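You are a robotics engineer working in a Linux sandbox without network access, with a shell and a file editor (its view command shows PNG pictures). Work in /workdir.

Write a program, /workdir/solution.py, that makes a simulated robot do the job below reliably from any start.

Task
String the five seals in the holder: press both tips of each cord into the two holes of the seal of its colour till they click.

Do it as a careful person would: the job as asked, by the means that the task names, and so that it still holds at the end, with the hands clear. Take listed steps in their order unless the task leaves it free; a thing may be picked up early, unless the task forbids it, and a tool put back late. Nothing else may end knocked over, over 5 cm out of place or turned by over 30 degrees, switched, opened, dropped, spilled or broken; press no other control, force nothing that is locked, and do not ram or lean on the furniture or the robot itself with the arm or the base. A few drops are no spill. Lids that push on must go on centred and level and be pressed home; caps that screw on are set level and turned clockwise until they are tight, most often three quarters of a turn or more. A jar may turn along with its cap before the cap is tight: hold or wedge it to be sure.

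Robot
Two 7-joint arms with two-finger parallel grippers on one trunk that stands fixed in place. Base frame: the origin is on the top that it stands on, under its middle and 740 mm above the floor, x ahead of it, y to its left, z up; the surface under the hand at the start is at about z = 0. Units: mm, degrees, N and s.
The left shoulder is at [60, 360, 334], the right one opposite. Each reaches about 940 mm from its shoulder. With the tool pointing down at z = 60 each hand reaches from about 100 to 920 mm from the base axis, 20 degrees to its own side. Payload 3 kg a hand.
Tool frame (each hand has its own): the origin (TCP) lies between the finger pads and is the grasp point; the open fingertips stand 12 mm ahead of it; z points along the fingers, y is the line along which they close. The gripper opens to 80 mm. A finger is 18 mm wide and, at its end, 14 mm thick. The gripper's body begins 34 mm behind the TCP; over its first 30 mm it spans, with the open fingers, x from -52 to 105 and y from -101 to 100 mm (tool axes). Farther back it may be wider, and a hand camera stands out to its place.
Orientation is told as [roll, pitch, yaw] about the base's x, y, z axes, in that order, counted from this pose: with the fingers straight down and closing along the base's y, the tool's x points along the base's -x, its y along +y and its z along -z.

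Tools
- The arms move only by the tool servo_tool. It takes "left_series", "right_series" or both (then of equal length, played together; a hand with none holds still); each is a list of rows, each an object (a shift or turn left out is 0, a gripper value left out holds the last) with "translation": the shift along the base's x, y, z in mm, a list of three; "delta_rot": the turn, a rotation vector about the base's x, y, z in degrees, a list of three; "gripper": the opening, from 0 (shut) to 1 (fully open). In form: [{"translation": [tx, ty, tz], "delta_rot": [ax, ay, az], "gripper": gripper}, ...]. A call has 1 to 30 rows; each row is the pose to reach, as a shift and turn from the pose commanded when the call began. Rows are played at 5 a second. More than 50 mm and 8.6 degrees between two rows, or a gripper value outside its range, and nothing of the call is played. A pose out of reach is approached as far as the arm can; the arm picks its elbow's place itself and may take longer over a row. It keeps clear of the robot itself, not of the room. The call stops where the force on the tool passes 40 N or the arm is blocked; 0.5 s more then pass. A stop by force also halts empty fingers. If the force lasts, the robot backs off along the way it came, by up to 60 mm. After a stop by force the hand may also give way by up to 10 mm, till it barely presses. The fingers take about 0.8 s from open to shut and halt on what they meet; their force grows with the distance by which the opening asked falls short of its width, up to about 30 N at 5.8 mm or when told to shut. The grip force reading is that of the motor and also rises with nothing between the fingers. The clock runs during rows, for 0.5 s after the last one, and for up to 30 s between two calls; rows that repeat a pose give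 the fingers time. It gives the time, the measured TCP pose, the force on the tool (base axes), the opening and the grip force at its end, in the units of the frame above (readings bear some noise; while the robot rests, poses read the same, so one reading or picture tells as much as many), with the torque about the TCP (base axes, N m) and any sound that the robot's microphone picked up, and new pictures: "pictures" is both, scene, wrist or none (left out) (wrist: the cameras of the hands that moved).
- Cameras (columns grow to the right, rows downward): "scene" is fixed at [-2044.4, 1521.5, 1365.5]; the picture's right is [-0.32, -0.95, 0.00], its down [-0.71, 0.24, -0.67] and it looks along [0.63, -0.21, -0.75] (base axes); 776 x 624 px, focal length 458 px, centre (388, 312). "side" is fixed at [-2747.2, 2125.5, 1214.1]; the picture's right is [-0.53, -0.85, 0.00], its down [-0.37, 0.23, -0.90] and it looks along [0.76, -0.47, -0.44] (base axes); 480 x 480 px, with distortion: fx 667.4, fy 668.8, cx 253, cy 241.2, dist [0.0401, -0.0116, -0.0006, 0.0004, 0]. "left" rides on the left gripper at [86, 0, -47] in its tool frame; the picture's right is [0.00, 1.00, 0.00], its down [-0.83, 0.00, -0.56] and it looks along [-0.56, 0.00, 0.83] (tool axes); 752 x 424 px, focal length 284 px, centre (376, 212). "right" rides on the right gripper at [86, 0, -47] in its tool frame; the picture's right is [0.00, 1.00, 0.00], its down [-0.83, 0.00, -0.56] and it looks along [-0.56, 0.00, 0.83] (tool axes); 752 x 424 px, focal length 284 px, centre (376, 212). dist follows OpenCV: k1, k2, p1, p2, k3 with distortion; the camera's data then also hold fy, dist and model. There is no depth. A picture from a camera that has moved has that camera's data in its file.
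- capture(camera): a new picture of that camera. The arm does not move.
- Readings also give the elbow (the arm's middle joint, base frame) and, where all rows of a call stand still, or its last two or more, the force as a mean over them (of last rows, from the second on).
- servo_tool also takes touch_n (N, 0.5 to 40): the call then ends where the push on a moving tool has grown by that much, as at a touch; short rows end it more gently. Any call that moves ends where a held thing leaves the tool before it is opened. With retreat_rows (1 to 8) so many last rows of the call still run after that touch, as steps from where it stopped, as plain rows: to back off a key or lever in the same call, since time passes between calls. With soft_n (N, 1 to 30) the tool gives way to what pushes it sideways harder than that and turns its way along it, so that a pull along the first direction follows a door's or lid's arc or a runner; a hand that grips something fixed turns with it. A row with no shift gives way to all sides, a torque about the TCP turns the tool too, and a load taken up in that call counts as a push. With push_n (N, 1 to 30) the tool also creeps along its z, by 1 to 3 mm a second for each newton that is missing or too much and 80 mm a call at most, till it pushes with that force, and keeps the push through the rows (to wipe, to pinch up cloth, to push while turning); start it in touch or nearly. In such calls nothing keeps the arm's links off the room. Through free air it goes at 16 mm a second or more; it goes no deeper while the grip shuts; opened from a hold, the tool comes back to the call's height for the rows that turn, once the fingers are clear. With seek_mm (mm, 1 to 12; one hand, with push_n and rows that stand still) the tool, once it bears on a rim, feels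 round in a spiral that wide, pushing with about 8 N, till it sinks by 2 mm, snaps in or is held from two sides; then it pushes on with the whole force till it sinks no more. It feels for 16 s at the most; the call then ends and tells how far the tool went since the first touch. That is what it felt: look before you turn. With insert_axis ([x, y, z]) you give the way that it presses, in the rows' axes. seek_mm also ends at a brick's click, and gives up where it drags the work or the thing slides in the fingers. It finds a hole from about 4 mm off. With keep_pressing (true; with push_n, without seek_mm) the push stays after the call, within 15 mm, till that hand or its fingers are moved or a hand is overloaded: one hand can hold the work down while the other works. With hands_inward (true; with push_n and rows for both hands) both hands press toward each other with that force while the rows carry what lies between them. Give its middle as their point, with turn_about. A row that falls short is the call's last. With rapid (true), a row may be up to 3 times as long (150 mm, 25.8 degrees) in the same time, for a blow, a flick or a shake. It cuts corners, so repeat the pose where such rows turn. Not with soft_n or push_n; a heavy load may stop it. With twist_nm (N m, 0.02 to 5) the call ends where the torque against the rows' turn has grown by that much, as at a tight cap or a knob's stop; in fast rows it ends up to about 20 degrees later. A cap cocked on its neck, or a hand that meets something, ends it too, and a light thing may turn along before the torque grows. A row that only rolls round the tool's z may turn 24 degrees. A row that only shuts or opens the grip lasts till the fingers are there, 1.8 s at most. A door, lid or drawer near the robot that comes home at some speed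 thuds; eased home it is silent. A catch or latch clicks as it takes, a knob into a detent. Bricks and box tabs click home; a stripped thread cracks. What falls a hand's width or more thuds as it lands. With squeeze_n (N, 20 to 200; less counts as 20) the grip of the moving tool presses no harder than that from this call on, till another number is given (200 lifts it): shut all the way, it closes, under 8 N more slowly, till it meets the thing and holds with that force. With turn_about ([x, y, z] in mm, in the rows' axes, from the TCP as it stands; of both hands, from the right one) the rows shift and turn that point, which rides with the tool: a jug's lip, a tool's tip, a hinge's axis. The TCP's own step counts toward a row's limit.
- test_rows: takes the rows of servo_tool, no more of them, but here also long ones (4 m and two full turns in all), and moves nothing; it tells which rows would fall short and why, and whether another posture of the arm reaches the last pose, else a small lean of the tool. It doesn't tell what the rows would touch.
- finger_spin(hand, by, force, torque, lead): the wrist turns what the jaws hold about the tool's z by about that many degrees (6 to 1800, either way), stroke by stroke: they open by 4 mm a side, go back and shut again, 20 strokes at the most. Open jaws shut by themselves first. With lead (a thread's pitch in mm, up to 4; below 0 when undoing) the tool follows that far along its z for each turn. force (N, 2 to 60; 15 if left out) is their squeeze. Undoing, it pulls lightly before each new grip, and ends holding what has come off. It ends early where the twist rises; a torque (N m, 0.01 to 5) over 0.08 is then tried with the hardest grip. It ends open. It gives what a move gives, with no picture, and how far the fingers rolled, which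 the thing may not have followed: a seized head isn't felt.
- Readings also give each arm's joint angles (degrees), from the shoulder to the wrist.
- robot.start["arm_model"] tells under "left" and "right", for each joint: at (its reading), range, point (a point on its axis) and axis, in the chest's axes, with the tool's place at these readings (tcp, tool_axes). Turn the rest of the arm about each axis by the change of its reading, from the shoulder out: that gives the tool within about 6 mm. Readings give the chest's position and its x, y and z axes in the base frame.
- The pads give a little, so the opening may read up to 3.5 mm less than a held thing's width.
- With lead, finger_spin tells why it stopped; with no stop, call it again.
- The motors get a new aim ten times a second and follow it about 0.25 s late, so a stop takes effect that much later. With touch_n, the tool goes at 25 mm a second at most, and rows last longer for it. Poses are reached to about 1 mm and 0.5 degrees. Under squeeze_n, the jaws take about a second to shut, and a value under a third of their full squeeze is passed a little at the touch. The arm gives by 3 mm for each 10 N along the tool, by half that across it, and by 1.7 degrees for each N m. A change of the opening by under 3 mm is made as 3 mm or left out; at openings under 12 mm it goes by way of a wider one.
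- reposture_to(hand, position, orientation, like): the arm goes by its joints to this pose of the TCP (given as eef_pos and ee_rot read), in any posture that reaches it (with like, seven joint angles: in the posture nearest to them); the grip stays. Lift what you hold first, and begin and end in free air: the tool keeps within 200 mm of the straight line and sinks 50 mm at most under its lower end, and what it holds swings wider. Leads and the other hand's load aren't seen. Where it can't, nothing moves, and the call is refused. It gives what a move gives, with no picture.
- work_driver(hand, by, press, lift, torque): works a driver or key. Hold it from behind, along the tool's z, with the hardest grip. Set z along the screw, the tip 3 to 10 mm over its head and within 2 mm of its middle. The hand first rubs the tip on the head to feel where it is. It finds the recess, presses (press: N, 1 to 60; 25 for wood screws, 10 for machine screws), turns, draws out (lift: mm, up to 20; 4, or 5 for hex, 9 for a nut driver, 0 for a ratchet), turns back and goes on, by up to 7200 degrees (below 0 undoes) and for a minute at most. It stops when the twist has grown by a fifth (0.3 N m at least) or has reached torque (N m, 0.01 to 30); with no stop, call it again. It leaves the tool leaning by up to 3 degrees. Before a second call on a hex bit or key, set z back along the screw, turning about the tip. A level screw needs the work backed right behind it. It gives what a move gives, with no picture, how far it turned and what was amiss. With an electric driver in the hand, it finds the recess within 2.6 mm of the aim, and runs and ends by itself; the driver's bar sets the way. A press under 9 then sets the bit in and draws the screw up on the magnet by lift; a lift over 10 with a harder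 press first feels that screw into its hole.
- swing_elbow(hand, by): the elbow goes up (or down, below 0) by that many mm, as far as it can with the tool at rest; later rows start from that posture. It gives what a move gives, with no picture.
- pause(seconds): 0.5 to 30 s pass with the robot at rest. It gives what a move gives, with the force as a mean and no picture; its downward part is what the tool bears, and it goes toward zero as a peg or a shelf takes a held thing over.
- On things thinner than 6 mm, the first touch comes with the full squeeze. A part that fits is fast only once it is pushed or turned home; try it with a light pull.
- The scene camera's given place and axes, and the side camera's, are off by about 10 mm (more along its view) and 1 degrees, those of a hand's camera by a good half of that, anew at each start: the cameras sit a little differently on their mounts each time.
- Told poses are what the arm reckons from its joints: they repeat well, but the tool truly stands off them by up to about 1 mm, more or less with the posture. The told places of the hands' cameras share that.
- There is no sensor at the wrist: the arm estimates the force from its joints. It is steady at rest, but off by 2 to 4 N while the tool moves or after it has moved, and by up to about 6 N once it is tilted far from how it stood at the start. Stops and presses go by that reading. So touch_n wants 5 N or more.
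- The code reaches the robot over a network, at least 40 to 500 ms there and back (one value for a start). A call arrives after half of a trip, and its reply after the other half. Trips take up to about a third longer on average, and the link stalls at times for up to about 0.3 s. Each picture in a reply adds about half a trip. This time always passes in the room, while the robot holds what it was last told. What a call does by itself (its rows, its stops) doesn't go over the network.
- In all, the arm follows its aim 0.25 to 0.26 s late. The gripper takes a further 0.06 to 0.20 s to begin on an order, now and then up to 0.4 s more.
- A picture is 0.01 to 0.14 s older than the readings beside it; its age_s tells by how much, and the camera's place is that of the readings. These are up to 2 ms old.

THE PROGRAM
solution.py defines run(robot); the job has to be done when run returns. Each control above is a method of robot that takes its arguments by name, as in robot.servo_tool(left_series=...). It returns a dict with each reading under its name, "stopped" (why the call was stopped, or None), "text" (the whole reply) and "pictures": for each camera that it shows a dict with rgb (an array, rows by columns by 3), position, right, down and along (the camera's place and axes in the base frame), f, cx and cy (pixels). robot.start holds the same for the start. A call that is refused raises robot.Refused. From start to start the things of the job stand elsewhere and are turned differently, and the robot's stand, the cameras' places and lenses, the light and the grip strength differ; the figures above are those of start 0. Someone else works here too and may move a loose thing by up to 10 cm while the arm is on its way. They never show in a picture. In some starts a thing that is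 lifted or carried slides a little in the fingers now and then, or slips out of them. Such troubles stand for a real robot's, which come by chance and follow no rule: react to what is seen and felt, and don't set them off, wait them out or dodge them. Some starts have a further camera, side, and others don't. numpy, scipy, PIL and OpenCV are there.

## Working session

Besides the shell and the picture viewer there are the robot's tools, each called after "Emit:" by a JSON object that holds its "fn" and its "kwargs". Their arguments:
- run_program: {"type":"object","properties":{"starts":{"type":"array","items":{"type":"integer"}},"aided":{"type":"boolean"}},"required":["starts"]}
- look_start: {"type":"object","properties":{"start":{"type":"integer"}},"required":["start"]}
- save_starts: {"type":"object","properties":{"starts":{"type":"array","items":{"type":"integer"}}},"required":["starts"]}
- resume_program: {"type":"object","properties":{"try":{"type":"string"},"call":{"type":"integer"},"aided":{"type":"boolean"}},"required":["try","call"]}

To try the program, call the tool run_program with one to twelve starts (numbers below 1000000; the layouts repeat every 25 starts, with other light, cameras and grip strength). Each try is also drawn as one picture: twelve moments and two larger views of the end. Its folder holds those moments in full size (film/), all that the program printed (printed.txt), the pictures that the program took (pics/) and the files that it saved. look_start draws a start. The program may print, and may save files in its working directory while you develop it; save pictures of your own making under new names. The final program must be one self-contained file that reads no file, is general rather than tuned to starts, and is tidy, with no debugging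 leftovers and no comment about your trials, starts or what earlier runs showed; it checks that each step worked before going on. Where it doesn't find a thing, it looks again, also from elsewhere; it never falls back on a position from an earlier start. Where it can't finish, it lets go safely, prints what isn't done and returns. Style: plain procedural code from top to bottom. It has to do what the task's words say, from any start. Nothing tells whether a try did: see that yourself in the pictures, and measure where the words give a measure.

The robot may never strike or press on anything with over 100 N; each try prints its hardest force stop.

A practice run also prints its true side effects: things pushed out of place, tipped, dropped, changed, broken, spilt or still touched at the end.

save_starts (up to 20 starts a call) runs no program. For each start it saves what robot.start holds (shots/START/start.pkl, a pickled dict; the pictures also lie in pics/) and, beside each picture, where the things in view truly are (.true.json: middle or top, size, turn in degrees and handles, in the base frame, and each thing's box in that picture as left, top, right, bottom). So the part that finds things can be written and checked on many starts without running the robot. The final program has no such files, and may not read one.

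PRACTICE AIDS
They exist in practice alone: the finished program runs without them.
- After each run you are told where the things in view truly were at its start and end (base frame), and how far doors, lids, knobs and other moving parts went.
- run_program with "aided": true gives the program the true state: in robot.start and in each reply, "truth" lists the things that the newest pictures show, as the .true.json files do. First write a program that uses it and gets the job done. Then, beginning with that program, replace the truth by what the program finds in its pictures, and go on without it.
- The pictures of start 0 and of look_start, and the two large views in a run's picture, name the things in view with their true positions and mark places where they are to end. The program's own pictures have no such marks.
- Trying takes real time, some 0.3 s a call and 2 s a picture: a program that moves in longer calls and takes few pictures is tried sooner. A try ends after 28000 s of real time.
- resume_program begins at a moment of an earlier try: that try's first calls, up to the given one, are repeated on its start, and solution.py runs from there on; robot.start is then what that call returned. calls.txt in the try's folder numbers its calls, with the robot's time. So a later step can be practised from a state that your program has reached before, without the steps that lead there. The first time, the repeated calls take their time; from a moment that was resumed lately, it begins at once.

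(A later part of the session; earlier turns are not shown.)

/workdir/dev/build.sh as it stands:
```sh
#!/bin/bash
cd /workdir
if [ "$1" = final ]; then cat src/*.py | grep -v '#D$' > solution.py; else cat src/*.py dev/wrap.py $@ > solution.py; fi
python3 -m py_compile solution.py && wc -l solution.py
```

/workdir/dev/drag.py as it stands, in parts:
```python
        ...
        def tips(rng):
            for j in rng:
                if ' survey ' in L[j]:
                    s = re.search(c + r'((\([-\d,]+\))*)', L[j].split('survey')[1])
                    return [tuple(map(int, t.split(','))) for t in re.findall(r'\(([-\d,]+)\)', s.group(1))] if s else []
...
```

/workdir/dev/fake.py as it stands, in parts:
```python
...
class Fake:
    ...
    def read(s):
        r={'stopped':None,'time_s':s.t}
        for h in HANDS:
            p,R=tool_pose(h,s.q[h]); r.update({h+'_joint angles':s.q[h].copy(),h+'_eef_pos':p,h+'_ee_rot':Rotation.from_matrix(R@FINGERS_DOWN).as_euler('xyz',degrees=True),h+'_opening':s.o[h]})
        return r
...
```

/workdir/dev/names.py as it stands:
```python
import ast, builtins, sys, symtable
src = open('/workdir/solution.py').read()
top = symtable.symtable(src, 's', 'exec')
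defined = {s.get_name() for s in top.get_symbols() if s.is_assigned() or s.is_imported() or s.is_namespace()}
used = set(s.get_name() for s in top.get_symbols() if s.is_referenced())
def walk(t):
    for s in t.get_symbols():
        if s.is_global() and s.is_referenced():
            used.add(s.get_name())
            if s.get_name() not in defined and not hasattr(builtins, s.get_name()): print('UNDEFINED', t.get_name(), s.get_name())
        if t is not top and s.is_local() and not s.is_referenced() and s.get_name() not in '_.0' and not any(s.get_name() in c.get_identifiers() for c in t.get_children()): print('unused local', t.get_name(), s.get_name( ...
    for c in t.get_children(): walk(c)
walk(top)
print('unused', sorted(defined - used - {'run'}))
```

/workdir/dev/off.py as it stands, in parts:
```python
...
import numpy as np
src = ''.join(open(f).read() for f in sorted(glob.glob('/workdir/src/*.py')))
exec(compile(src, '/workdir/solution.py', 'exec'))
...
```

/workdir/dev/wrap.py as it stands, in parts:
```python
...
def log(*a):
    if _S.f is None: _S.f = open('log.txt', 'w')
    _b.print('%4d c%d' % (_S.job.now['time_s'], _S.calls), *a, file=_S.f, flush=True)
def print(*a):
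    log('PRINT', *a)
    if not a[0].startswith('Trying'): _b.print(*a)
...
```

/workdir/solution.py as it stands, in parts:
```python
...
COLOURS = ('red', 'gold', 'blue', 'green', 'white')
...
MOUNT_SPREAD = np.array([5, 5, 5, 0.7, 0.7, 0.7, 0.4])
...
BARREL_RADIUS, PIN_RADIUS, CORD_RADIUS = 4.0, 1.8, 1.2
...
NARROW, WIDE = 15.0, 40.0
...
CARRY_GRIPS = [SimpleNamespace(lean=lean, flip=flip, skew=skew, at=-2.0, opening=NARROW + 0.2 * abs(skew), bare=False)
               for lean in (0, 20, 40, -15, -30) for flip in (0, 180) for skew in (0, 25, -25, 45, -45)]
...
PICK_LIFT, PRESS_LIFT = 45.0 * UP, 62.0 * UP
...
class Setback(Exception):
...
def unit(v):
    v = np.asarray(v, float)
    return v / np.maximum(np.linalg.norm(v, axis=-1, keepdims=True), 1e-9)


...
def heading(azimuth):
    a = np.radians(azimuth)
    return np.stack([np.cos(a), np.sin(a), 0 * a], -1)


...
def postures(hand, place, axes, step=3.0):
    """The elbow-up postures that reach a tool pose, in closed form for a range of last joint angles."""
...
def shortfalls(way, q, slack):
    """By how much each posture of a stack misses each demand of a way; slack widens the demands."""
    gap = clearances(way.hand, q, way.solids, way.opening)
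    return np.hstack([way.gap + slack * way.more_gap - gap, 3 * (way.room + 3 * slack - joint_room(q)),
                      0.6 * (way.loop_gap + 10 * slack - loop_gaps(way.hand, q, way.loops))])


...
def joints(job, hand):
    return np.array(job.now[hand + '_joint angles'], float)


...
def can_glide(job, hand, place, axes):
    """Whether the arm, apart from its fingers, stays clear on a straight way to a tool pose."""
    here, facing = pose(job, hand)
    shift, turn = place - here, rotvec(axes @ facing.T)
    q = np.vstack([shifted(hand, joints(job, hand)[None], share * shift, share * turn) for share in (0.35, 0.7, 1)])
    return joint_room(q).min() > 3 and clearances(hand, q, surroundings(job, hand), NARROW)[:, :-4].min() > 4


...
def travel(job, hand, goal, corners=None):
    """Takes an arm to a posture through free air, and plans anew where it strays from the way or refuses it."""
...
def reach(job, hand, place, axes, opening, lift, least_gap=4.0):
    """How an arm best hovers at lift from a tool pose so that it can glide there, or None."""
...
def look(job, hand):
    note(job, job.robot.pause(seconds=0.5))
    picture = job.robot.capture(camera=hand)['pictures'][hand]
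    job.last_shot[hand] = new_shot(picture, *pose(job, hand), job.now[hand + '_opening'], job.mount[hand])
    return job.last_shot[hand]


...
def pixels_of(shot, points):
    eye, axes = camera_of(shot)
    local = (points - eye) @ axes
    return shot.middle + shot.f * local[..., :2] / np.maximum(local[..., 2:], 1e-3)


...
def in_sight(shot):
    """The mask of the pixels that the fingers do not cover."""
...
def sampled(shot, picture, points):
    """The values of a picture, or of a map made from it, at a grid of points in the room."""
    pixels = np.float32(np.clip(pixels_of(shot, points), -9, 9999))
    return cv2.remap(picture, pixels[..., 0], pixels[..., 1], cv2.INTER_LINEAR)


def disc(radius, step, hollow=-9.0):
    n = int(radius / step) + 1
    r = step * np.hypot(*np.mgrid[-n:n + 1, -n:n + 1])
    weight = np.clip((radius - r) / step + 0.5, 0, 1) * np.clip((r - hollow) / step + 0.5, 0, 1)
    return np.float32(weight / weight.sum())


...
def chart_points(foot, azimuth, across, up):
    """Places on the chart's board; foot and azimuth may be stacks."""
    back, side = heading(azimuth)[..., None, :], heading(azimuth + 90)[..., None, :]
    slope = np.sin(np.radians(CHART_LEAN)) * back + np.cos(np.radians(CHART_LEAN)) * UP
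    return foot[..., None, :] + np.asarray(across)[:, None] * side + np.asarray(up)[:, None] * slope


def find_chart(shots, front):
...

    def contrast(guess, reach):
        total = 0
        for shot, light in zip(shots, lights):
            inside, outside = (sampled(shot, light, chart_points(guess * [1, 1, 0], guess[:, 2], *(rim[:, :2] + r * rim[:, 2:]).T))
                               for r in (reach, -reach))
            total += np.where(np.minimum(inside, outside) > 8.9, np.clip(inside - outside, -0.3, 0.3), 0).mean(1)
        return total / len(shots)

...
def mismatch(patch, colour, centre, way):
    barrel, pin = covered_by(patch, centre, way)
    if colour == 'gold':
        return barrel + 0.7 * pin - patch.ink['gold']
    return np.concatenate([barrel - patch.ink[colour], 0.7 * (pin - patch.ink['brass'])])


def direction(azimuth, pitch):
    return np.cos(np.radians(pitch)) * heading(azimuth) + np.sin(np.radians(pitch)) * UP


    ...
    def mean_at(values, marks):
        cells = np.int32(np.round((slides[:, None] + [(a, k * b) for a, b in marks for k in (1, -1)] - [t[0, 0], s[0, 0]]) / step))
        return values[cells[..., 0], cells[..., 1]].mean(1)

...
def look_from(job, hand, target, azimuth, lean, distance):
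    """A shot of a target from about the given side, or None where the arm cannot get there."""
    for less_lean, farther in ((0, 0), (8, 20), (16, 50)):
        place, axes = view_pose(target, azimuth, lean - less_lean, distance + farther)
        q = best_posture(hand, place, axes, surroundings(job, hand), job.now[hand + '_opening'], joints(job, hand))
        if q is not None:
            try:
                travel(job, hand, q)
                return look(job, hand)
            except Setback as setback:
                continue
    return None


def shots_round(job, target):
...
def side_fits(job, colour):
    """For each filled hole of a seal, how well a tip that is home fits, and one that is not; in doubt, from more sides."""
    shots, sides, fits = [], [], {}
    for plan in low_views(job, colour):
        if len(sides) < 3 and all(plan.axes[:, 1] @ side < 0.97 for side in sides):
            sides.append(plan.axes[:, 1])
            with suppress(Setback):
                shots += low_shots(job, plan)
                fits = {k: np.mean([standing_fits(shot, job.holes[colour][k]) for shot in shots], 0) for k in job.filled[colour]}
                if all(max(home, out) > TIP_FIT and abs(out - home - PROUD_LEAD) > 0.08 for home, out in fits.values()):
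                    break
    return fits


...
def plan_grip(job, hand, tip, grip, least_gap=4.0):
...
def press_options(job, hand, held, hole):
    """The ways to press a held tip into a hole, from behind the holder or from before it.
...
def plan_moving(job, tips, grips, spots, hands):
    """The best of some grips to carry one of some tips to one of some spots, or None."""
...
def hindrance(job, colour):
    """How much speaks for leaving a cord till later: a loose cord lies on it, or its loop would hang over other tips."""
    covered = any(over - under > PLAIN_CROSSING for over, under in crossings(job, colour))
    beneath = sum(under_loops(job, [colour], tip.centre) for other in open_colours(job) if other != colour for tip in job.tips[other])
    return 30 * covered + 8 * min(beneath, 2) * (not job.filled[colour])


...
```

```bash
cd /workdir && cat > dev/unused.py <<'E'
import ast, re
src = open('/workdir/solution.py').read()
t = ast.parse(src)
for f in ast.walk(t):
    if isinstance(f, ast.FunctionDef):
        stored = {n.id for n in ast.walk(f) if isinstance(n, ast.Name) and isinstance(n.ctx, ast.Store)} | {a.arg for a in f.args.args}
        stored |= {n.name for n in ast.walk(f) if isinstance(n, ast.ExceptHandler) and n.name}
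        loaded = {n.id for n in ast.walk(f) if isinstance(n, ast.Name) and isinstance(n.ctx, ast.Load)}
        if stored - loaded - {'_'}: print(f.name, stored - loaded - {'_'})
attrs_set = {n.attr for n in ast.walk(t) if isinstance(n, ast.Attribute) and isinstance(n.ctx, ast.Store)}
attrs_set |= {k.arg for n in ast.walk(t) if isinstance(n, ast.Call) and getattr(n.func, 'id', '') == 'SimpleNamespace' for k in n.keywords if k.arg}
attrs_read = {n.attr for n in ast.walk(t) if isinstance(n, ast.Attribute) and isinstance(n.ctx, ast.Load)}
print('attributes never read', attrs_set - attrs_read)
job_read = {n.attr for n in ast.walk(t) if isinstance(n, ast.Attribute) and getattr(n.value, 'id', '') == 'job'}
print('job attributes never set', job_read - attrs_set)
E
python3 dev/unused.py; awk 'length>125 {print FILENAME": "FNR": "length}' src/*.py | while read l; do f=${l%%:*}; n=$(echo $l | cut -d: -f2); sed -n "${n}p" $f | grep -v '#D$' | sed "s|^|$f:$n: |"; done | cut -c1-190
```

```text
look_from {'setback'}
attributes never read set()
job attributes never set set()
src/10_head.py: 43:              + [(t, k * s, -0.1, 0) for t, s in ((-17, 6), (-12, 6.5), (-6, 7.5), (1, 7.5), (8.5, 4.5), (13, 4.5)) for k in (1, -1)]
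src/20_kin.py: 107:              (6, 0, -50, -132, 28), (6, 18, -62, -122, 22), (6, -18, -62, -122, 22), (6, 0, 65, -118, 12), (6, 0, 93, -112, 14),
src/30_motion.py: 30:         worst = 4 * np.arange(n + 1) + (np.maximum(shortfalls(way, blend @ q, slack), 0).sum(1).reshape(-1, 4) + [0, 1, 0, 0]).argmax(1)
src/30_motion.py: 228:     return SimpleNamespace(hand=hand, place=place, axes=axes, opening=opening, lift=lift, hover=high[best], merit=merit[best])
src/40_camera.py: 81:     depth = cv2.GaussianBlur(cv2.filter2D(value, -1, disc(3.8, step, 2.6)) - cv2.filter2D(value, -1, disc(2.6, step)), (0, 0), 1)
src/40_camera.py: 129:         return np.concatenate([x[:7] / MOUNT_SPREAD] + [(pixels_of(shot, holes[k]) - seen).ravel() / 0.6 for shot, k, seen in marks])
src/45_tips.py: 20:             inside, outside = (sampled(shot, light, chart_points(guess * [1, 1, 0], guess[:, 2], *(rim[:, :2] + r * rim[:, 2:]).T))
src/45_tips.py: 105:     return {colour: cv2.GaussianBlur(cv2.morphologyEx(np.float32(ink[colour]), cv2.MORPH_TOPHAT, brush) * in_sight(shot), (0, 0), 1)
src/45_tips.py: 116:     """The straight stretches of a cord round a place and clear of some solids, told like tips, each with the cords that crowd it."""
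src/45_tips.py: 132:             stretches.append(SimpleNamespace(colour=colour, centre=centre, way=way, crowd=np.vstack([others, cloud[astray][::5]])))
src/45_tips.py: 190:             return np.concatenate([mismatch(patch, tip.colour, x[:3], direction(*x[3:])) for patch in patches] + [x[4:] / 20])
src/45_tips.py: 213:         cells = np.int32(np.round((slides[:, None] + [(a, k * b) for a, b in marks for k in (1, -1)] - [t[0, 0], s[0, 0]]) / step))
src/45_tips.py: 236:         across, along = (np.linalg.norm(slope, axis=-1) + 0.01 for slope in (out * run + high * rise, out * rise - high * run))
src/45_tips.py: 237:         row, column = np.int32(np.round([(lift + height - up[0, 0]) / step, (shift + lean * height + side * radius - aside[0, 0]) / step]))
src/50_survey.py: 147:     """Levels a measured tip that is nearly level, and moves one that nearly lies on the bench there along the line of sight."""
src/50_survey.py: 164:             agree = miss < 5 and a.way @ b.way > 0.3 and a.score + b.score > 2 and unit(a.eye - centre) @ unit(b.eye - centre) < 0.99
src/50_survey.py: 261:                 fits = {k: np.mean([standing_fits(shot, job.holes[colour][k]) for shot in shots], 0) for k in job.filled[colour]}
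src/60_plan.py: 4:     return [colour for colour in COLOURS if colour in job.holes and len(job.filled[colour]) < 2 and job.setbacks[colour] < MOST_SETBACKS]
src/60_plan.py: 40:     return SimpleNamespace(colour=tip.colour, centre=(tip.centre - place) @ axes * [1, 0, 1], way=unit(tip.way @ axes * [1, 0, 1]))
src/60_plan.py: 117:     return max((plan for hole in holes for plan in press_options(job, hand, held, hole)), key=lambda plan: plan.merit, default=None)
src/60_plan.py: 159:                          + 2 * tried + cramped / 15 + under_loops(job, fast_colours(job, colour), spot.centre - 42 * spot.way))
src/60_plan.py: 180:         plan = reach(job, hand, place, axes, NARROW, PICK_LIFT - 35 * spot.way) or reach(job, hand, place, axes, NARROW, PICK_LIFT)
src/60_plan.py: 248:             whole = not mate and (not plan or ready or missing or tangled or np.linalg.norm(spots[0].centre - plan.tip.centre) > 120)
src/70_act.py: 111:         exact = exact or plan_moving(job, [tip], CARRY_GRIPS, step.spots, [plan.hand]) or plan_grip(job, plan.hand, tip, unturned, 2)
src/70_act.py: 134:     if turn < 15 and np.abs(plan.hover - joints(job, hand)).max() < 45 and can_glide(job, hand, plan.place + plan.lift, plan.axes):
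src/80_run.py: 19:     beneath = sum(under_loops(job, [colour], tip.centre) for other in open_colours(job) if other != colour for tip in job.tips[other])
src/80_run.py: 114:     undone = [f'{2 - len(job.filled[colour])} {colour} tip(s) not in the seal' for colour in COLOURS if len(job.filled[colour]) < 2]
src/80_run.py: 115:     undone += [f'{colour} tips not seen to be home' for colour in COLOURS if len(job.filled[colour]) == 2 and colour not in job.seen_home]
```

```bash
cd /workdir && grep -hv '#D$' src/*.py | awk 'length>120 && length<=125'
```

```text
        error = np.hstack([start + share * shift - place, 100 * np.cross(axes, rot(share * turn) @ facing, axis=1).sum(2)])
             (5, (0, 0, 0), (-88, 0, -20), 68), (6, (0, 0, -220), (0, 0, -40), 60), (6, (0, -70, -80), (0, 70, -80), 62),
    """The demands on a way between two postures.  A tip is carried by two corners; an empty hand stays over the cords."""
        legs = [np.linspace(a, b, max(int(np.abs(b - a).max() / 11) + 4, least)) for a, b in ((start, via), (via, goal))]
    around = np.min([np.roll(soft, np.int32(np.round(heading(a)[:2] * 4.1 / step)), (0, 1)) for a in range(0, 360, 30)], 0)
                between = np.array([[a + t * (b - a) + s * across for t in (0.25, 0.4, 0.5, 0.6, 0.75)] for s in (-2, 0, 2)])
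    lights = [in_sight(shot) * (9 + np.log(np.maximum(cv2.GaussianBlur(shot.rgb.min(2), (0, 0), 1), 1))) for shot in shots]
            astray = np.linalg.norm(np.cross(cloud - centre, way), axis=1) > 4 + np.linalg.norm(cloud - centre, axis=1) / 2
    slopes = np.array([np.gradient(cv2.GaussianBlur(np.log(view + 0.15), (0, 0), 1), step, axis=(0, 1)) for view in views])
    score = (mean_at(across, [(a, PIN_RADIUS) for a in (6.5, 8, 9.5, 11)] + [(12.5, 1.4), (13.7, 0.9), (3.5, 4), (4.5, 4)])
    marks += [(taper + t, BARREL_RADIUS - 0.37 * t, 20) for t in range(1, 6)] + [(-0.7, radius, 90) for radius in (2, 3.2)]
    """For each filled hole of a seal, how well a tip that is home fits, and one that is not; in doubt, from more sides."""
    """The tool pose that puts the fingers' lowest edge under the point of a tip, or of a bare cord, that a grip is at."""
    out = next(out for out in range(0, 300, 10) if not under_loops(job, fast_colours(job, colour), place - out * job.back))
    crowded = any(job.filled[colour] and np.linalg.norm(pair.mean(0) - beside) < 30 for colour, pair in job.holes.items())
        spot = SimpleNamespace(colour=colour, centre=seal + job.frame @ [ahead, aside, BARREL_RADIUS], way=heading(azimuth))
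        turned_spots = [SimpleNamespace(colour=colour, centre=spot.centre, way=rot([0, 0, a]) @ spot.way) for a in (-10, 10)]
                + 4 * misses_at(job, tip, grip) + job.dice.uniform(0, 1 + 2 * job.setbacks[tip.colour]), hand, tip, grip)
                plan.cost = cost + laying.cost + max(35 - plan.merit, 0) / 5 + np.abs(laying.hover - plan.hover).max() / 100
    """Feels for a hole with the held tip's pin, nearer and farther than it seems to lie, and presses the tip into it."""
                           mount={hand: np.zeros(6) for hand in HANDS}, holes={}, tips={}, ink=None, missed=[], last_shot={},
    """How much speaks for leaving a cord till later: a loose cord lies on it, or its loop would hang over other tips."""
    return min(steps, key=lambda step: step.cost + hindrance(job, step.colour) + 3 * job.setbacks[step.colour], default=None)
    """Looks whether the tips in a seal are home, presses again those that are not, and takes back those that are gone."""
```

```bash
cd /workdir && cp solution.py /tmp/before.py && cat > /tmp/wrapl.py <<'E'
import glob
files = {f: open(f).read() for f in sorted(glob.glob('/workdir/src/*.py'))}
def sub(a, b):
    hit = [f for f, s in files.items() if a in s]
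    assert len(hit) == 1 and files[hit[0]].count(a) == 1, (a, hit)
    files[hit[0]] = files[hit[0]].replace(a, b)
def brk(a):
    """a holds one '|' where the line is to be broken; aligns with the open bracket."""
    left, right = a.split('¦')
    whole = left + ' ' + right
    f = [f for f, s in files.items() if whole in s]
    assert len(f) == 1 and files[f[0]].count(whole) == 1, (a, f)
    s = files[f[0]]
    i = s.index(whole) + len(left)
    depth, j = 0, i
    while True:
        j -= 1
        if s[j] in ')]}': depth += 1
        if s[j] in '([{':
            if depth == 0: break
            depth -= 1
    assert s.count('\n', j, i) < 8
    col = j - s.rfind('\n', 0, j)
    files[f[0]] = s[:i] + '\n' + ' ' * col + s[i + 1:]
brk('(8.5, 4.5), (13, 4.5))¦for k in (1, -1)]')
sub('''(6, -18, -62, -122, 22), (6, 0, 65, -118, 12), (6, 0, 93, -112, 14),
             (6, 0, 0, -95, 33)''', '''(6, -18, -62, -122, 22), (6, 0, 65, -118, 12),
             (6, 0, 93, -112, 14), (6, 0, 0, -95, 33)''')
brk('share * shift - place,¦100 * np.cross')
sub('''(0, 0, -40), 60), (6, (0, -70, -80), (0, 70, -80), 62),
             (6, (0, 0, -80)''', '''(0, 0, -40), 60),
             (6, (0, -70, -80), (0, 70, -80), 62), (6, (0, 0, -80)''')
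sub('''        worst = 4 * np.arange(n + 1) + (np.maximum(shortfalls(way, blend @ q, slack), 0).sum(1).reshape(-1, 4) + [0, 1, 0, 0]).argmax(1)
''', '''        faults = np.maximum(shortfalls(way, blend @ q, slack), 0).sum(1)
        worst = 4 * np.arange(n + 1) + (faults.reshape(-1, 4) + [0, 1, 0, 0]).argmax(1)
''')
sub('"""The demands on a way between two postures.  A tip is carried by two corners; an empty hand stays over the cords."""',
    '"""The demands on a way between two postures.\n\n    A tip is carried by way of two corners; an empty hand stays over the cords."""')
brk('/ 11) + 4, least))¦for a, b in')
brk('opening=opening, lift=lift,¦hover=high[best]')
brk('4.1 / step)), (0, 1))¦for a in range')
sub('''    depth = cv2.GaussianBlur(cv2.filter2D(value, -1, disc(3.8, step, 2.6)) - cv2.filter2D(value, -1, disc(2.6, step)), (0, 0), 1)
''', '''    rim, middle = (cv2.filter2D(value, -1, shape) for shape in (disc(3.8, step, 2.6), disc(2.6, step)))
    depth = cv2.GaussianBlur(rim - middle, (0, 0), 1)
'''.replace('middle', 'core'))
brk('0.5, 0.6, 0.75)]¦for s in (-2, 0, 2)')
sub('''        return np.concatenate([x[:7] / MOUNT_SPREAD] + [(pixels_of(shot, holes[k]) - seen).ravel() / 0.6 for shot, k, seen in marks])
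''', '''        errors = [(pixels_of(shot, holes[k]) - seen).ravel() / 0.6 for shot, k, seen in marks]
        return np.concatenate([x[:7] / MOUNT_SPREAD] + errors)
''')
brk('(0, 0), 1), 1)))¦for shot in shots]')
sub('''        total = 0
        for shot, light in zip(shots, lights):
            inside, outside = (sampled(shot, light, chart_points(guess * [1, 1, 0], guess[:, 2], *(rim[:, :2] + r * rim[:, 2:]).T))
                               for r in (reach, -reach))
''', '''        total = 0
        bands = [chart_points(guess * [1, 1, 0], guess[:, 2], *(rim[:, :2] + r * rim[:, 2:]).T) for r in (width, -width)]
        for shot, light in zip(shots, lights):
            inside, outside = (sampled(shot, light, band) for band in bands)
''')
sub('def contrast(guess, reach):', 'def contrast(guess, width):')
brk('r * rim[:, 2:]).T)¦for r in (width, -width)]')
sub('''    return {colour: cv2.GaussianBlur(cv2.morphologyEx(np.float32(ink[colour]), cv2.MORPH_TOPHAT, brush) * in_sight(shot), (0, 0), 1)
            for colour in COLOURS}
''', '''    thin = {colour: cv2.morphologyEx(np.float32(ink[colour]), cv2.MORPH_TOPHAT, brush) for colour in COLOURS}
    return {colour: cv2.GaussianBlur(thin[colour] * in_sight(shot), (0, 0), 1) for colour in COLOURS}
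''')
sub('"""The straight stretches of a cord round a place and clear of some solids, told like tips, each with the cords that crowd it."""',
    '"""The straight stretches of a cord round a place and clear of some solids.\n\n    They are told like tips, each with the points of the cords that crowd it."""')
sub('''            astray = np.linalg.norm(np.cross(cloud - centre, way), axis=1) > 4 + np.linalg.norm(cloud - centre, axis=1) / 2
            stretches.append(SimpleNamespace(colour=colour, centre=centre, way=way, crowd=np.vstack([others, cloud[astray][::5]])))
''', '''            offsets = cloud - centre
            astray = np.linalg.norm(np.cross(offsets, way), axis=1) > 4 + np.linalg.norm(offsets, axis=1) / 2
            crowd = np.vstack([others, cloud[astray][::5]])
            stretches.append(SimpleNamespace(colour=colour, centre=centre, way=way, crowd=crowd))
''')
sub('''            return np.concatenate([mismatch(patch, tip.colour, x[:3], direction(*x[3:])) for patch in patches] + [x[4:] / 20])
''', '''            errors = [mismatch(patch, tip.colour, x[:3], direction(*x[3:])) for patch in patches]
            return np.concatenate(errors + [x[4:] / 20])
''')
brk('step, axis=(0, 1))¦for view in views])')
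sub('''        cells = np.int32(np.round((slides[:, None] + [(a, k * b) for a, b in marks for k in (1, -1)] - [t[0, 0], s[0, 0]]) / step))
''', '''        both_sides = [(a, k * b) for a, b in marks for k in (1, -1)]
        cells = np.int32(np.round((slides[:, None] + both_sides - [t[0, 0], s[0, 0]]) / step))
''')
sub('''    score = (mean_at(across, [(a, PIN_RADIUS) for a in (6.5, 8, 9.5, 11)] + [(12.5, 1.4), (13.7, 0.9), (3.5, 4), (4.5, 4)])
''', '''    flanks = [(a, PIN_RADIUS) for a in (6.5, 8, 9.5, 11)] + [(12.5, 1.4), (13.7, 0.9), (3.5, 4), (4.5, 4)]
    score = (mean_at(across, flanks)
''')
sub('''20) for t in range(1, 6)] + [(-0.7''', '''20) for t in range(1, 6)]
    marks += [(-0.7''')
brk('axis=-1) + 0.01¦for slope in')
brk('up[0, 0]) / step,¦(shift + lean')
sub('"""Levels a measured tip that is nearly level, and moves one that nearly lies on the bench there along the line of sight."""',
    '"""Levels a measured tip that is nearly level; one that is nearly on the bench moves there along the line of sight."""'.replace('a measured tip', 'a tip'))
sub('''            agree = miss < 5 and a.way @ b.way > 0.3 and a.score + b.score > 2 and unit(a.eye - centre) @ unit(b.eye - centre) < 0.99
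            if agree and astray''', '''            agree = miss < 5 and a.way @ b.way > 0.3 and a.score + b.score > 2
            sides_differ = unit(a.eye - centre) @ unit(b.eye - centre) < 0.99
            if agree and sides_differ and astray''')
sub('"""For each filled hole of a seal, how well a tip that is home fits, and one that is not; in doubt, from more sides."""',
    '"""For each filled hole of a seal, how well a tip that is home fits, and one that is not.\n\n    In doubt the seal is looked at from more sides."""')
brk('for shot in shots], 0)¦for k in job.filled[colour]}')
brk('[colour for colour in COLOURS¦if colour in job.holes and')
sub('"""The tool pose that puts the fingers\' lowest edge under the point of a tip, or of a bare cord, that a grip is at."""',
    '"""The tool pose that puts the fingers\' lowest edge under a grip\'s point on a tip or a bare cord."""')
brk('@ axes * [1, 0, 1],¦way=unit(tip.way @ axes')
brk('for out in range(0, 300, 10)¦if not under_loops')
brk('- beside) < 30¦for colour, pair')
brk('press_options(job, hand, held, hole)),¦key=lambda')
brk('[ahead, aside, BARREL_RADIUS],¦way=heading(azimuth))')
brk('+ 2 * tried + cramped / 15¦+ under_loops')
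brk('@ spot.way)¦for a in (-10, 10)]')
sub('plan = reach(job, hand, place, axes, NARROW, PICK_LIFT - 35 * spot.way) or reach(job, hand, place, axes, NARROW, PICK_LIFT)',
    'plan = (reach(job, hand, place, axes, NARROW, PICK_LIFT - 35 * spot.way)\n                or reach(job, hand, place, axes, NARROW, PICK_LIFT))')
brk('2 * job.setbacks[tip.colour]),¦hand, tip, grip)')
sub('''                plan.cost = cost + laying.cost + max(35 - plan.merit, 0) / 5 + np.abs(laying.hover - plan.hover).max() / 100
''', '''                swing = np.abs(laying.hover - plan.hover).max()
                plan.cost = cost + laying.cost + max(35 - plan.merit, 0) / 5 + swing / 100
''')
sub('''            whole = not mate and (not plan or ready or missing or tangled or np.linalg.norm(spots[0].centre - plan.tip.centre) > 120)
''', '''            far = not plan or np.linalg.norm(spots[0].centre - plan.tip.centre) > 120
            whole = not mate and (far or ready or missing or tangled)
''')
sub('exact = exact or plan_moving(job, [tip], CARRY_GRIPS, step.spots, [plan.hand]) or plan_grip(job, plan.hand, tip, unturned, 2)',
    'exact = (exact or plan_moving(job, [tip], CARRY_GRIPS, step.spots, [plan.hand])\n                 or plan_grip(job, plan.hand, tip, unturned, 2))')
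sub('''    if turn < 15 and np.abs(plan.hover - joints(job, hand)).max() < 45 and can_glide(''', '''    swing = np.abs(plan.hover - joints(job, hand)).max()
    if turn < 15 and swing < 45 and can_glide(''')
sub('"""Feels for a hole with the held tip\'s pin, nearer and farther than it seems to lie, and presses the tip into it."""',
    '"""Feels for a hole with the held tip\'s pin, nearer and farther than it seems to lie, and presses the tip in."""')
sub('''ink=None, missed=[], last_shot={},
                           barred=''', '''ink=None, breaks=None,
                           missed=[], last_shot={}, barred=''')
sub('"""How much speaks for leaving a cord till later: a loose cord lies on it, or its loop would hang over other tips."""',
    '"""What speaks for leaving a cord till later: a loose cord lies on it, or its loop would hang over other tips."""')
brk('return min(steps,¦key=lambda step: step.cost + hindrance')
sub('''    return min(steps,
               key=lambda step: step.cost + hindrance(job, step.colour) + 3 * job.setbacks[step.colour], default=None)''',
'''    return min(steps, default=None,
               key=lambda step: step.cost + hindrance(job, step.colour) + 3 * job.setbacks[step.colour])''')
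sub('"""Looks whether the tips in a seal are home, presses again those that are not, and takes back those that are gone."""',
    '"""Looks whether the tips in a seal are home, presses again those that are not, and notes those that are gone."""')
brk('[colour], tip.centre)¦for other in open_colours')
brk("not in the seal'¦for colour in COLOURS")
brk("to be home'¦for colour in COLOURS")
sub('''            try:
                travel(job, hand, q)
                return look(job, hand)
            except Setback as setback:
                log('view failed', setback)  #D
                continue
''', '''            with suppress(Setback):
                travel(job, hand, q)
                return look(job, hand)
            log('view failed')  #D
''')
for f, s in files.items(): open(f, 'w').write(s)
E
python3 /tmp/wrapl.py && dev/build.sh final && python3 dev/unused.py && python3 dev/names.py | grep -v "unused local"; awk 'length>120' solution.py; diff /tmp/before.py solution.py | grep '^>' | cut -c1-130 | head -120
```

```text
1934 solution.py
attributes never read set()
job attributes never set set()
unused []
>              + [(t, k * s, -0.1, 0) for t, s in ((-17, 6), (-12, 6.5), (-6, 7.5), (1, 7.5), (8.5, 4.5), (13, 4.5))
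>                 for k in (1, -1)]
>         error = np.hstack([start + share * shift - place,
>                            100 * np.cross(axes, rot(share * turn) @ facing, axis=1).sum(2)])
>              (6, 0, -50, -132, 28), (6, 18, -62, -122, 22), (6, -18, -62, -122, 22), (6, 0, 65, -118, 12),
>              (6, 0, 93, -112, 14), (6, 0, 0, -95, 33), (6, 26, 0, -120, 22), (6, -26, 0, -120, 22),
>              (5, (0, 0, 0), (-88, 0, -20), 68), (6, (0, 0, -220), (0, 0, -40), 60),
>              (6, (0, -70, -80), (0, 70, -80), 62), (6, (0, 0, -80), (91, 0, -59), 30)]
>         faults = np.maximum(shortfalls(way, blend @ q, slack), 0).sum(1)
>         worst = 4 * np.arange(n + 1) + (faults.reshape(-1, 4) + [0, 1, 0, 0]).argmax(1)
>     """The demands on a way between two postures.
> 
>     A tip is carried by way of two corners; an empty hand stays over the cords."""
>         legs = [np.linspace(a, b, max(int(np.abs(b - a).max() / 11) + 4, least))
>                 for a, b in ((start, via), (via, goal))]
>     return SimpleNamespace(hand=hand, place=place, axes=axes, opening=opening, lift=lift,
>                            hover=high[best], merit=merit[best])
>     around = np.min([np.roll(soft, np.int32(np.round(heading(a)[:2] * 4.1 / step)), (0, 1))
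>                      for a in range(0, 360, 30)], 0)
>     rim, core = (cv2.filter2D(value, -1, shape) for shape in (disc(3.8, step, 2.6), disc(2.6, step)))
>     depth = cv2.GaussianBlur(rim - core, (0, 0), 1)
>                 between = np.array([[a + t * (b - a) + s * across for t in (0.25, 0.4, 0.5, 0.6, 0.75)]
>                                     for s in (-2, 0, 2)])
>         errors = [(pixels_of(shot, holes[k]) - seen).ravel() / 0.6 for shot, k, seen in marks]
>         return np.concatenate([x[:7] / MOUNT_SPREAD] + errors)
>     lights = [in_sight(shot) * (9 + np.log(np.maximum(cv2.GaussianBlur(shot.rgb.min(2), (0, 0), 1), 1)))
>               for shot in shots]
>     def contrast(guess, width):
>         bands = [chart_points(guess * [1, 1, 0], guess[:, 2], *(rim[:, :2] + r * rim[:, 2:]).T)
>                  for r in (width, -width)]
>             inside, outside = (sampled(shot, light, band) for band in bands)
>     thin = {colour: cv2.morphologyEx(np.float32(ink[colour]), cv2.MORPH_TOPHAT, brush) for colour in COLOURS}
>     return {colour: cv2.GaussianBlur(thin[colour] * in_sight(shot), (0, 0), 1) for colour in COLOURS}
>     """The straight stretches of a cord round a place and clear of some solids.
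> 
>     They are told like tips, each with the points of the cords that crowd it."""
>             offsets = cloud - centre
>             astray = np.linalg.norm(np.cross(offsets, way), axis=1) > 4 + np.linalg.norm(offsets, axis=1) / 2
>             crowd = np.vstack([others, cloud[astray][::5]])
>             stretches.append(SimpleNamespace(colour=colour, centre=centre, way=way, crowd=crowd))
>             errors = [mismatch(patch, tip.colour, x[:3], direction(*x[3:])) for patch in patches]
>             return np.concatenate(errors + [x[4:] / 20])
>     slopes = np.array([np.gradient(cv2.GaussianBlur(np.log(view + 0.15), (0, 0), 1), step, axis=(0, 1))
>                        for view in views])
>         both_sides = [(a, k * b) for a, b in marks for k in (1, -1)]
>         cells = np.int32(np.round((slides[:, None] + both_sides - [t[0, 0], s[0, 0]]) / step))
>     flanks = [(a, PIN_RADIUS) for a in (6.5, 8, 9.5, 11)] + [(12.5, 1.4), (13.7, 0.9), (3.5, 4), (4.5, 4)]
>     score = (mean_at(across, flanks)
>     marks += [(taper + t, BARREL_RADIUS - 0.37 * t, 20) for t in range(1, 6)]
>     marks += [(-0.7, radius, 90) for radius in (2, 3.2)]
>         across, along = (np.linalg.norm(slope, axis=-1) + 0.01
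>                          for slope in (out * run + high * rise, out * rise - high * run))
>         row, column = np.int32(np.round([(lift + height - up[0, 0]) / step,
>                                          (shift + lean * height + side * radius - aside[0, 0]) / step]))
>             with suppress(Setback):
>     """Levels a tip that is nearly level; one that is nearly on the bench moves there along the line of sight."""
>             agree = miss < 5 and a.way @ b.way > 0.3 and a.score + b.score > 2
>             sides_differ = unit(a.eye - centre) @ unit(b.eye - centre) < 0.99
>             if agree and sides_differ and astray < 20 and can_rest_at(job, centre):
>     """For each filled hole of a seal, how well a tip that is home fits, and one that is not.
> 
>     In doubt the seal is looked at from more sides."""
>                 fits = {k: np.mean([standing_fits(shot, job.holes[colour][k]) for shot in shots], 0)
>                         for k in job.filled[colour]}
>     return [colour for colour in COLOURS
>             if colour in job.holes and len(job.filled[colour]) < 2 and job.setbacks[colour] < MOST_SETBACKS]
>     """The tool pose that puts the fingers' lowest edge under a grip's point on a tip or a bare cord."""
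>     return SimpleNamespace(colour=tip.colour, centre=(tip.centre - place) @ axes * [1, 0, 1],
>                            way=unit(tip.way @ axes * [1, 0, 1]))
>     out = next(out for out in range(0, 300, 10)
>                if not under_loops(job, fast_colours(job, colour), place - out * job.back))
>     crowded = any(job.filled[colour] and np.linalg.norm(pair.mean(0) - beside) < 30
>                   for colour, pair in job.holes.items())
>     return max((plan for hole in holes for plan in press_options(job, hand, held, hole)),
>                key=lambda plan: plan.merit, default=None)
>         spot = SimpleNamespace(colour=colour, centre=seal + job.frame @ [ahead, aside, BARREL_RADIUS],
>                                way=heading(azimuth))
>                          + 2 * tried + cramped / 15
>                          + under_loops(job, fast_colours(job, colour), spot.centre - 42 * spot.way))
>         turned_spots = [SimpleNamespace(colour=colour, centre=spot.centre, way=rot([0, 0, a]) @ spot.way)
>                         for a in (-10, 10)]
>         plan = (reach(job, hand, place, axes, NARROW, PICK_LIFT - 35 * spot.way)
>                 or reach(job, hand, place, axes, NARROW, PICK_LIFT))
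>                 + 4 * misses_at(job, tip, grip) + job.dice.uniform(0, 1 + 2 * job.setbacks[tip.colour]),
>                 hand, tip, grip)
>                 swing = np.abs(laying.hover - plan.hover).max()
>                 plan.cost = cost + laying.cost + max(35 - plan.merit, 0) / 5 + swing / 100
>             far = not plan or np.linalg.norm(spots[0].centre - plan.tip.centre) > 120
>             whole = not mate and (far or ready or missing or tangled)
>         exact = (exact or plan_moving(job, [tip], CARRY_GRIPS, step.spots, [plan.hand])
>                  or plan_grip(job, plan.hand, tip, unturned, 2))
>     swing = np.abs(plan.hover - joints(job, hand)).max()
>     if turn < 15 and swing < 45 and can_glide(job, hand, plan.place + plan.lift, plan.axes):
>     """Feels for a hole with the held tip's pin, nearer and farther than it seems to lie, and presses the tip in."""
>                            mount={hand: np.zeros(6) for hand in HANDS}, holes={}, tips={}, ink=None, breaks=None,
>                            missed=[], last_shot={}, barred={hand: [] for hand in HANDS},
>     """What speaks for leaving a cord till later: a loose cord lies on it, or its loop would hang over other tips."""
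>     beneath = sum(under_loops(job, [colour], tip.centre)
>                   for other in open_colours(job) if other != colour for tip in job.tips[other])
>     return min(steps, default=None,
>                key=lambda step: step.cost + hindrance(job, step.colour) + 3 * job.setbacks[step.colour])
>     """Looks whether the tips in a seal are home, presses again those that are not, and notes those that are gone."""
>     undone = [f'{2 - len(job.filled[colour])} {colour} tip(s) not in the seal'
>               for colour in COLOURS if len(job.filled[colour]) < 2]
>     undone += [f'{colour} tips not seen to be home'
>                for colour in COLOURS if len(job.filled[colour]) == 2 and colour not in job.seen_home]
```

```bash
cd /workdir && dev/build.sh final && grep -c "log(\|truth" solution.py; cp solution.py /tmp/final_a.py
```

```text
1934 solution.py
4
```

```bash
cd /workdir && grep -n "log(\|truth\|open(" solution.py | cut -c1-120
```

```text
713:    lights = [in_sight(shot) * (9 + np.log(np.maximum(cv2.GaussianBlur(shot.rgb.min(2), (0, 0), 1), 1)))
912:    slopes = np.array([np.gradient(cv2.GaussianBlur(np.log(view + 0.15), (0, 0), 1), step, axis=(0, 1))
936:    rise, run = np.gradient(cv2.GaussianBlur(np.log(view + 0.15), (0, 0), 1), step, axis=(0, 1))
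1167:        view = cv2.GaussianBlur(np.log(sampled(shot, shot.rgb, points) + 0.15), (0, 0), 1.5)
```

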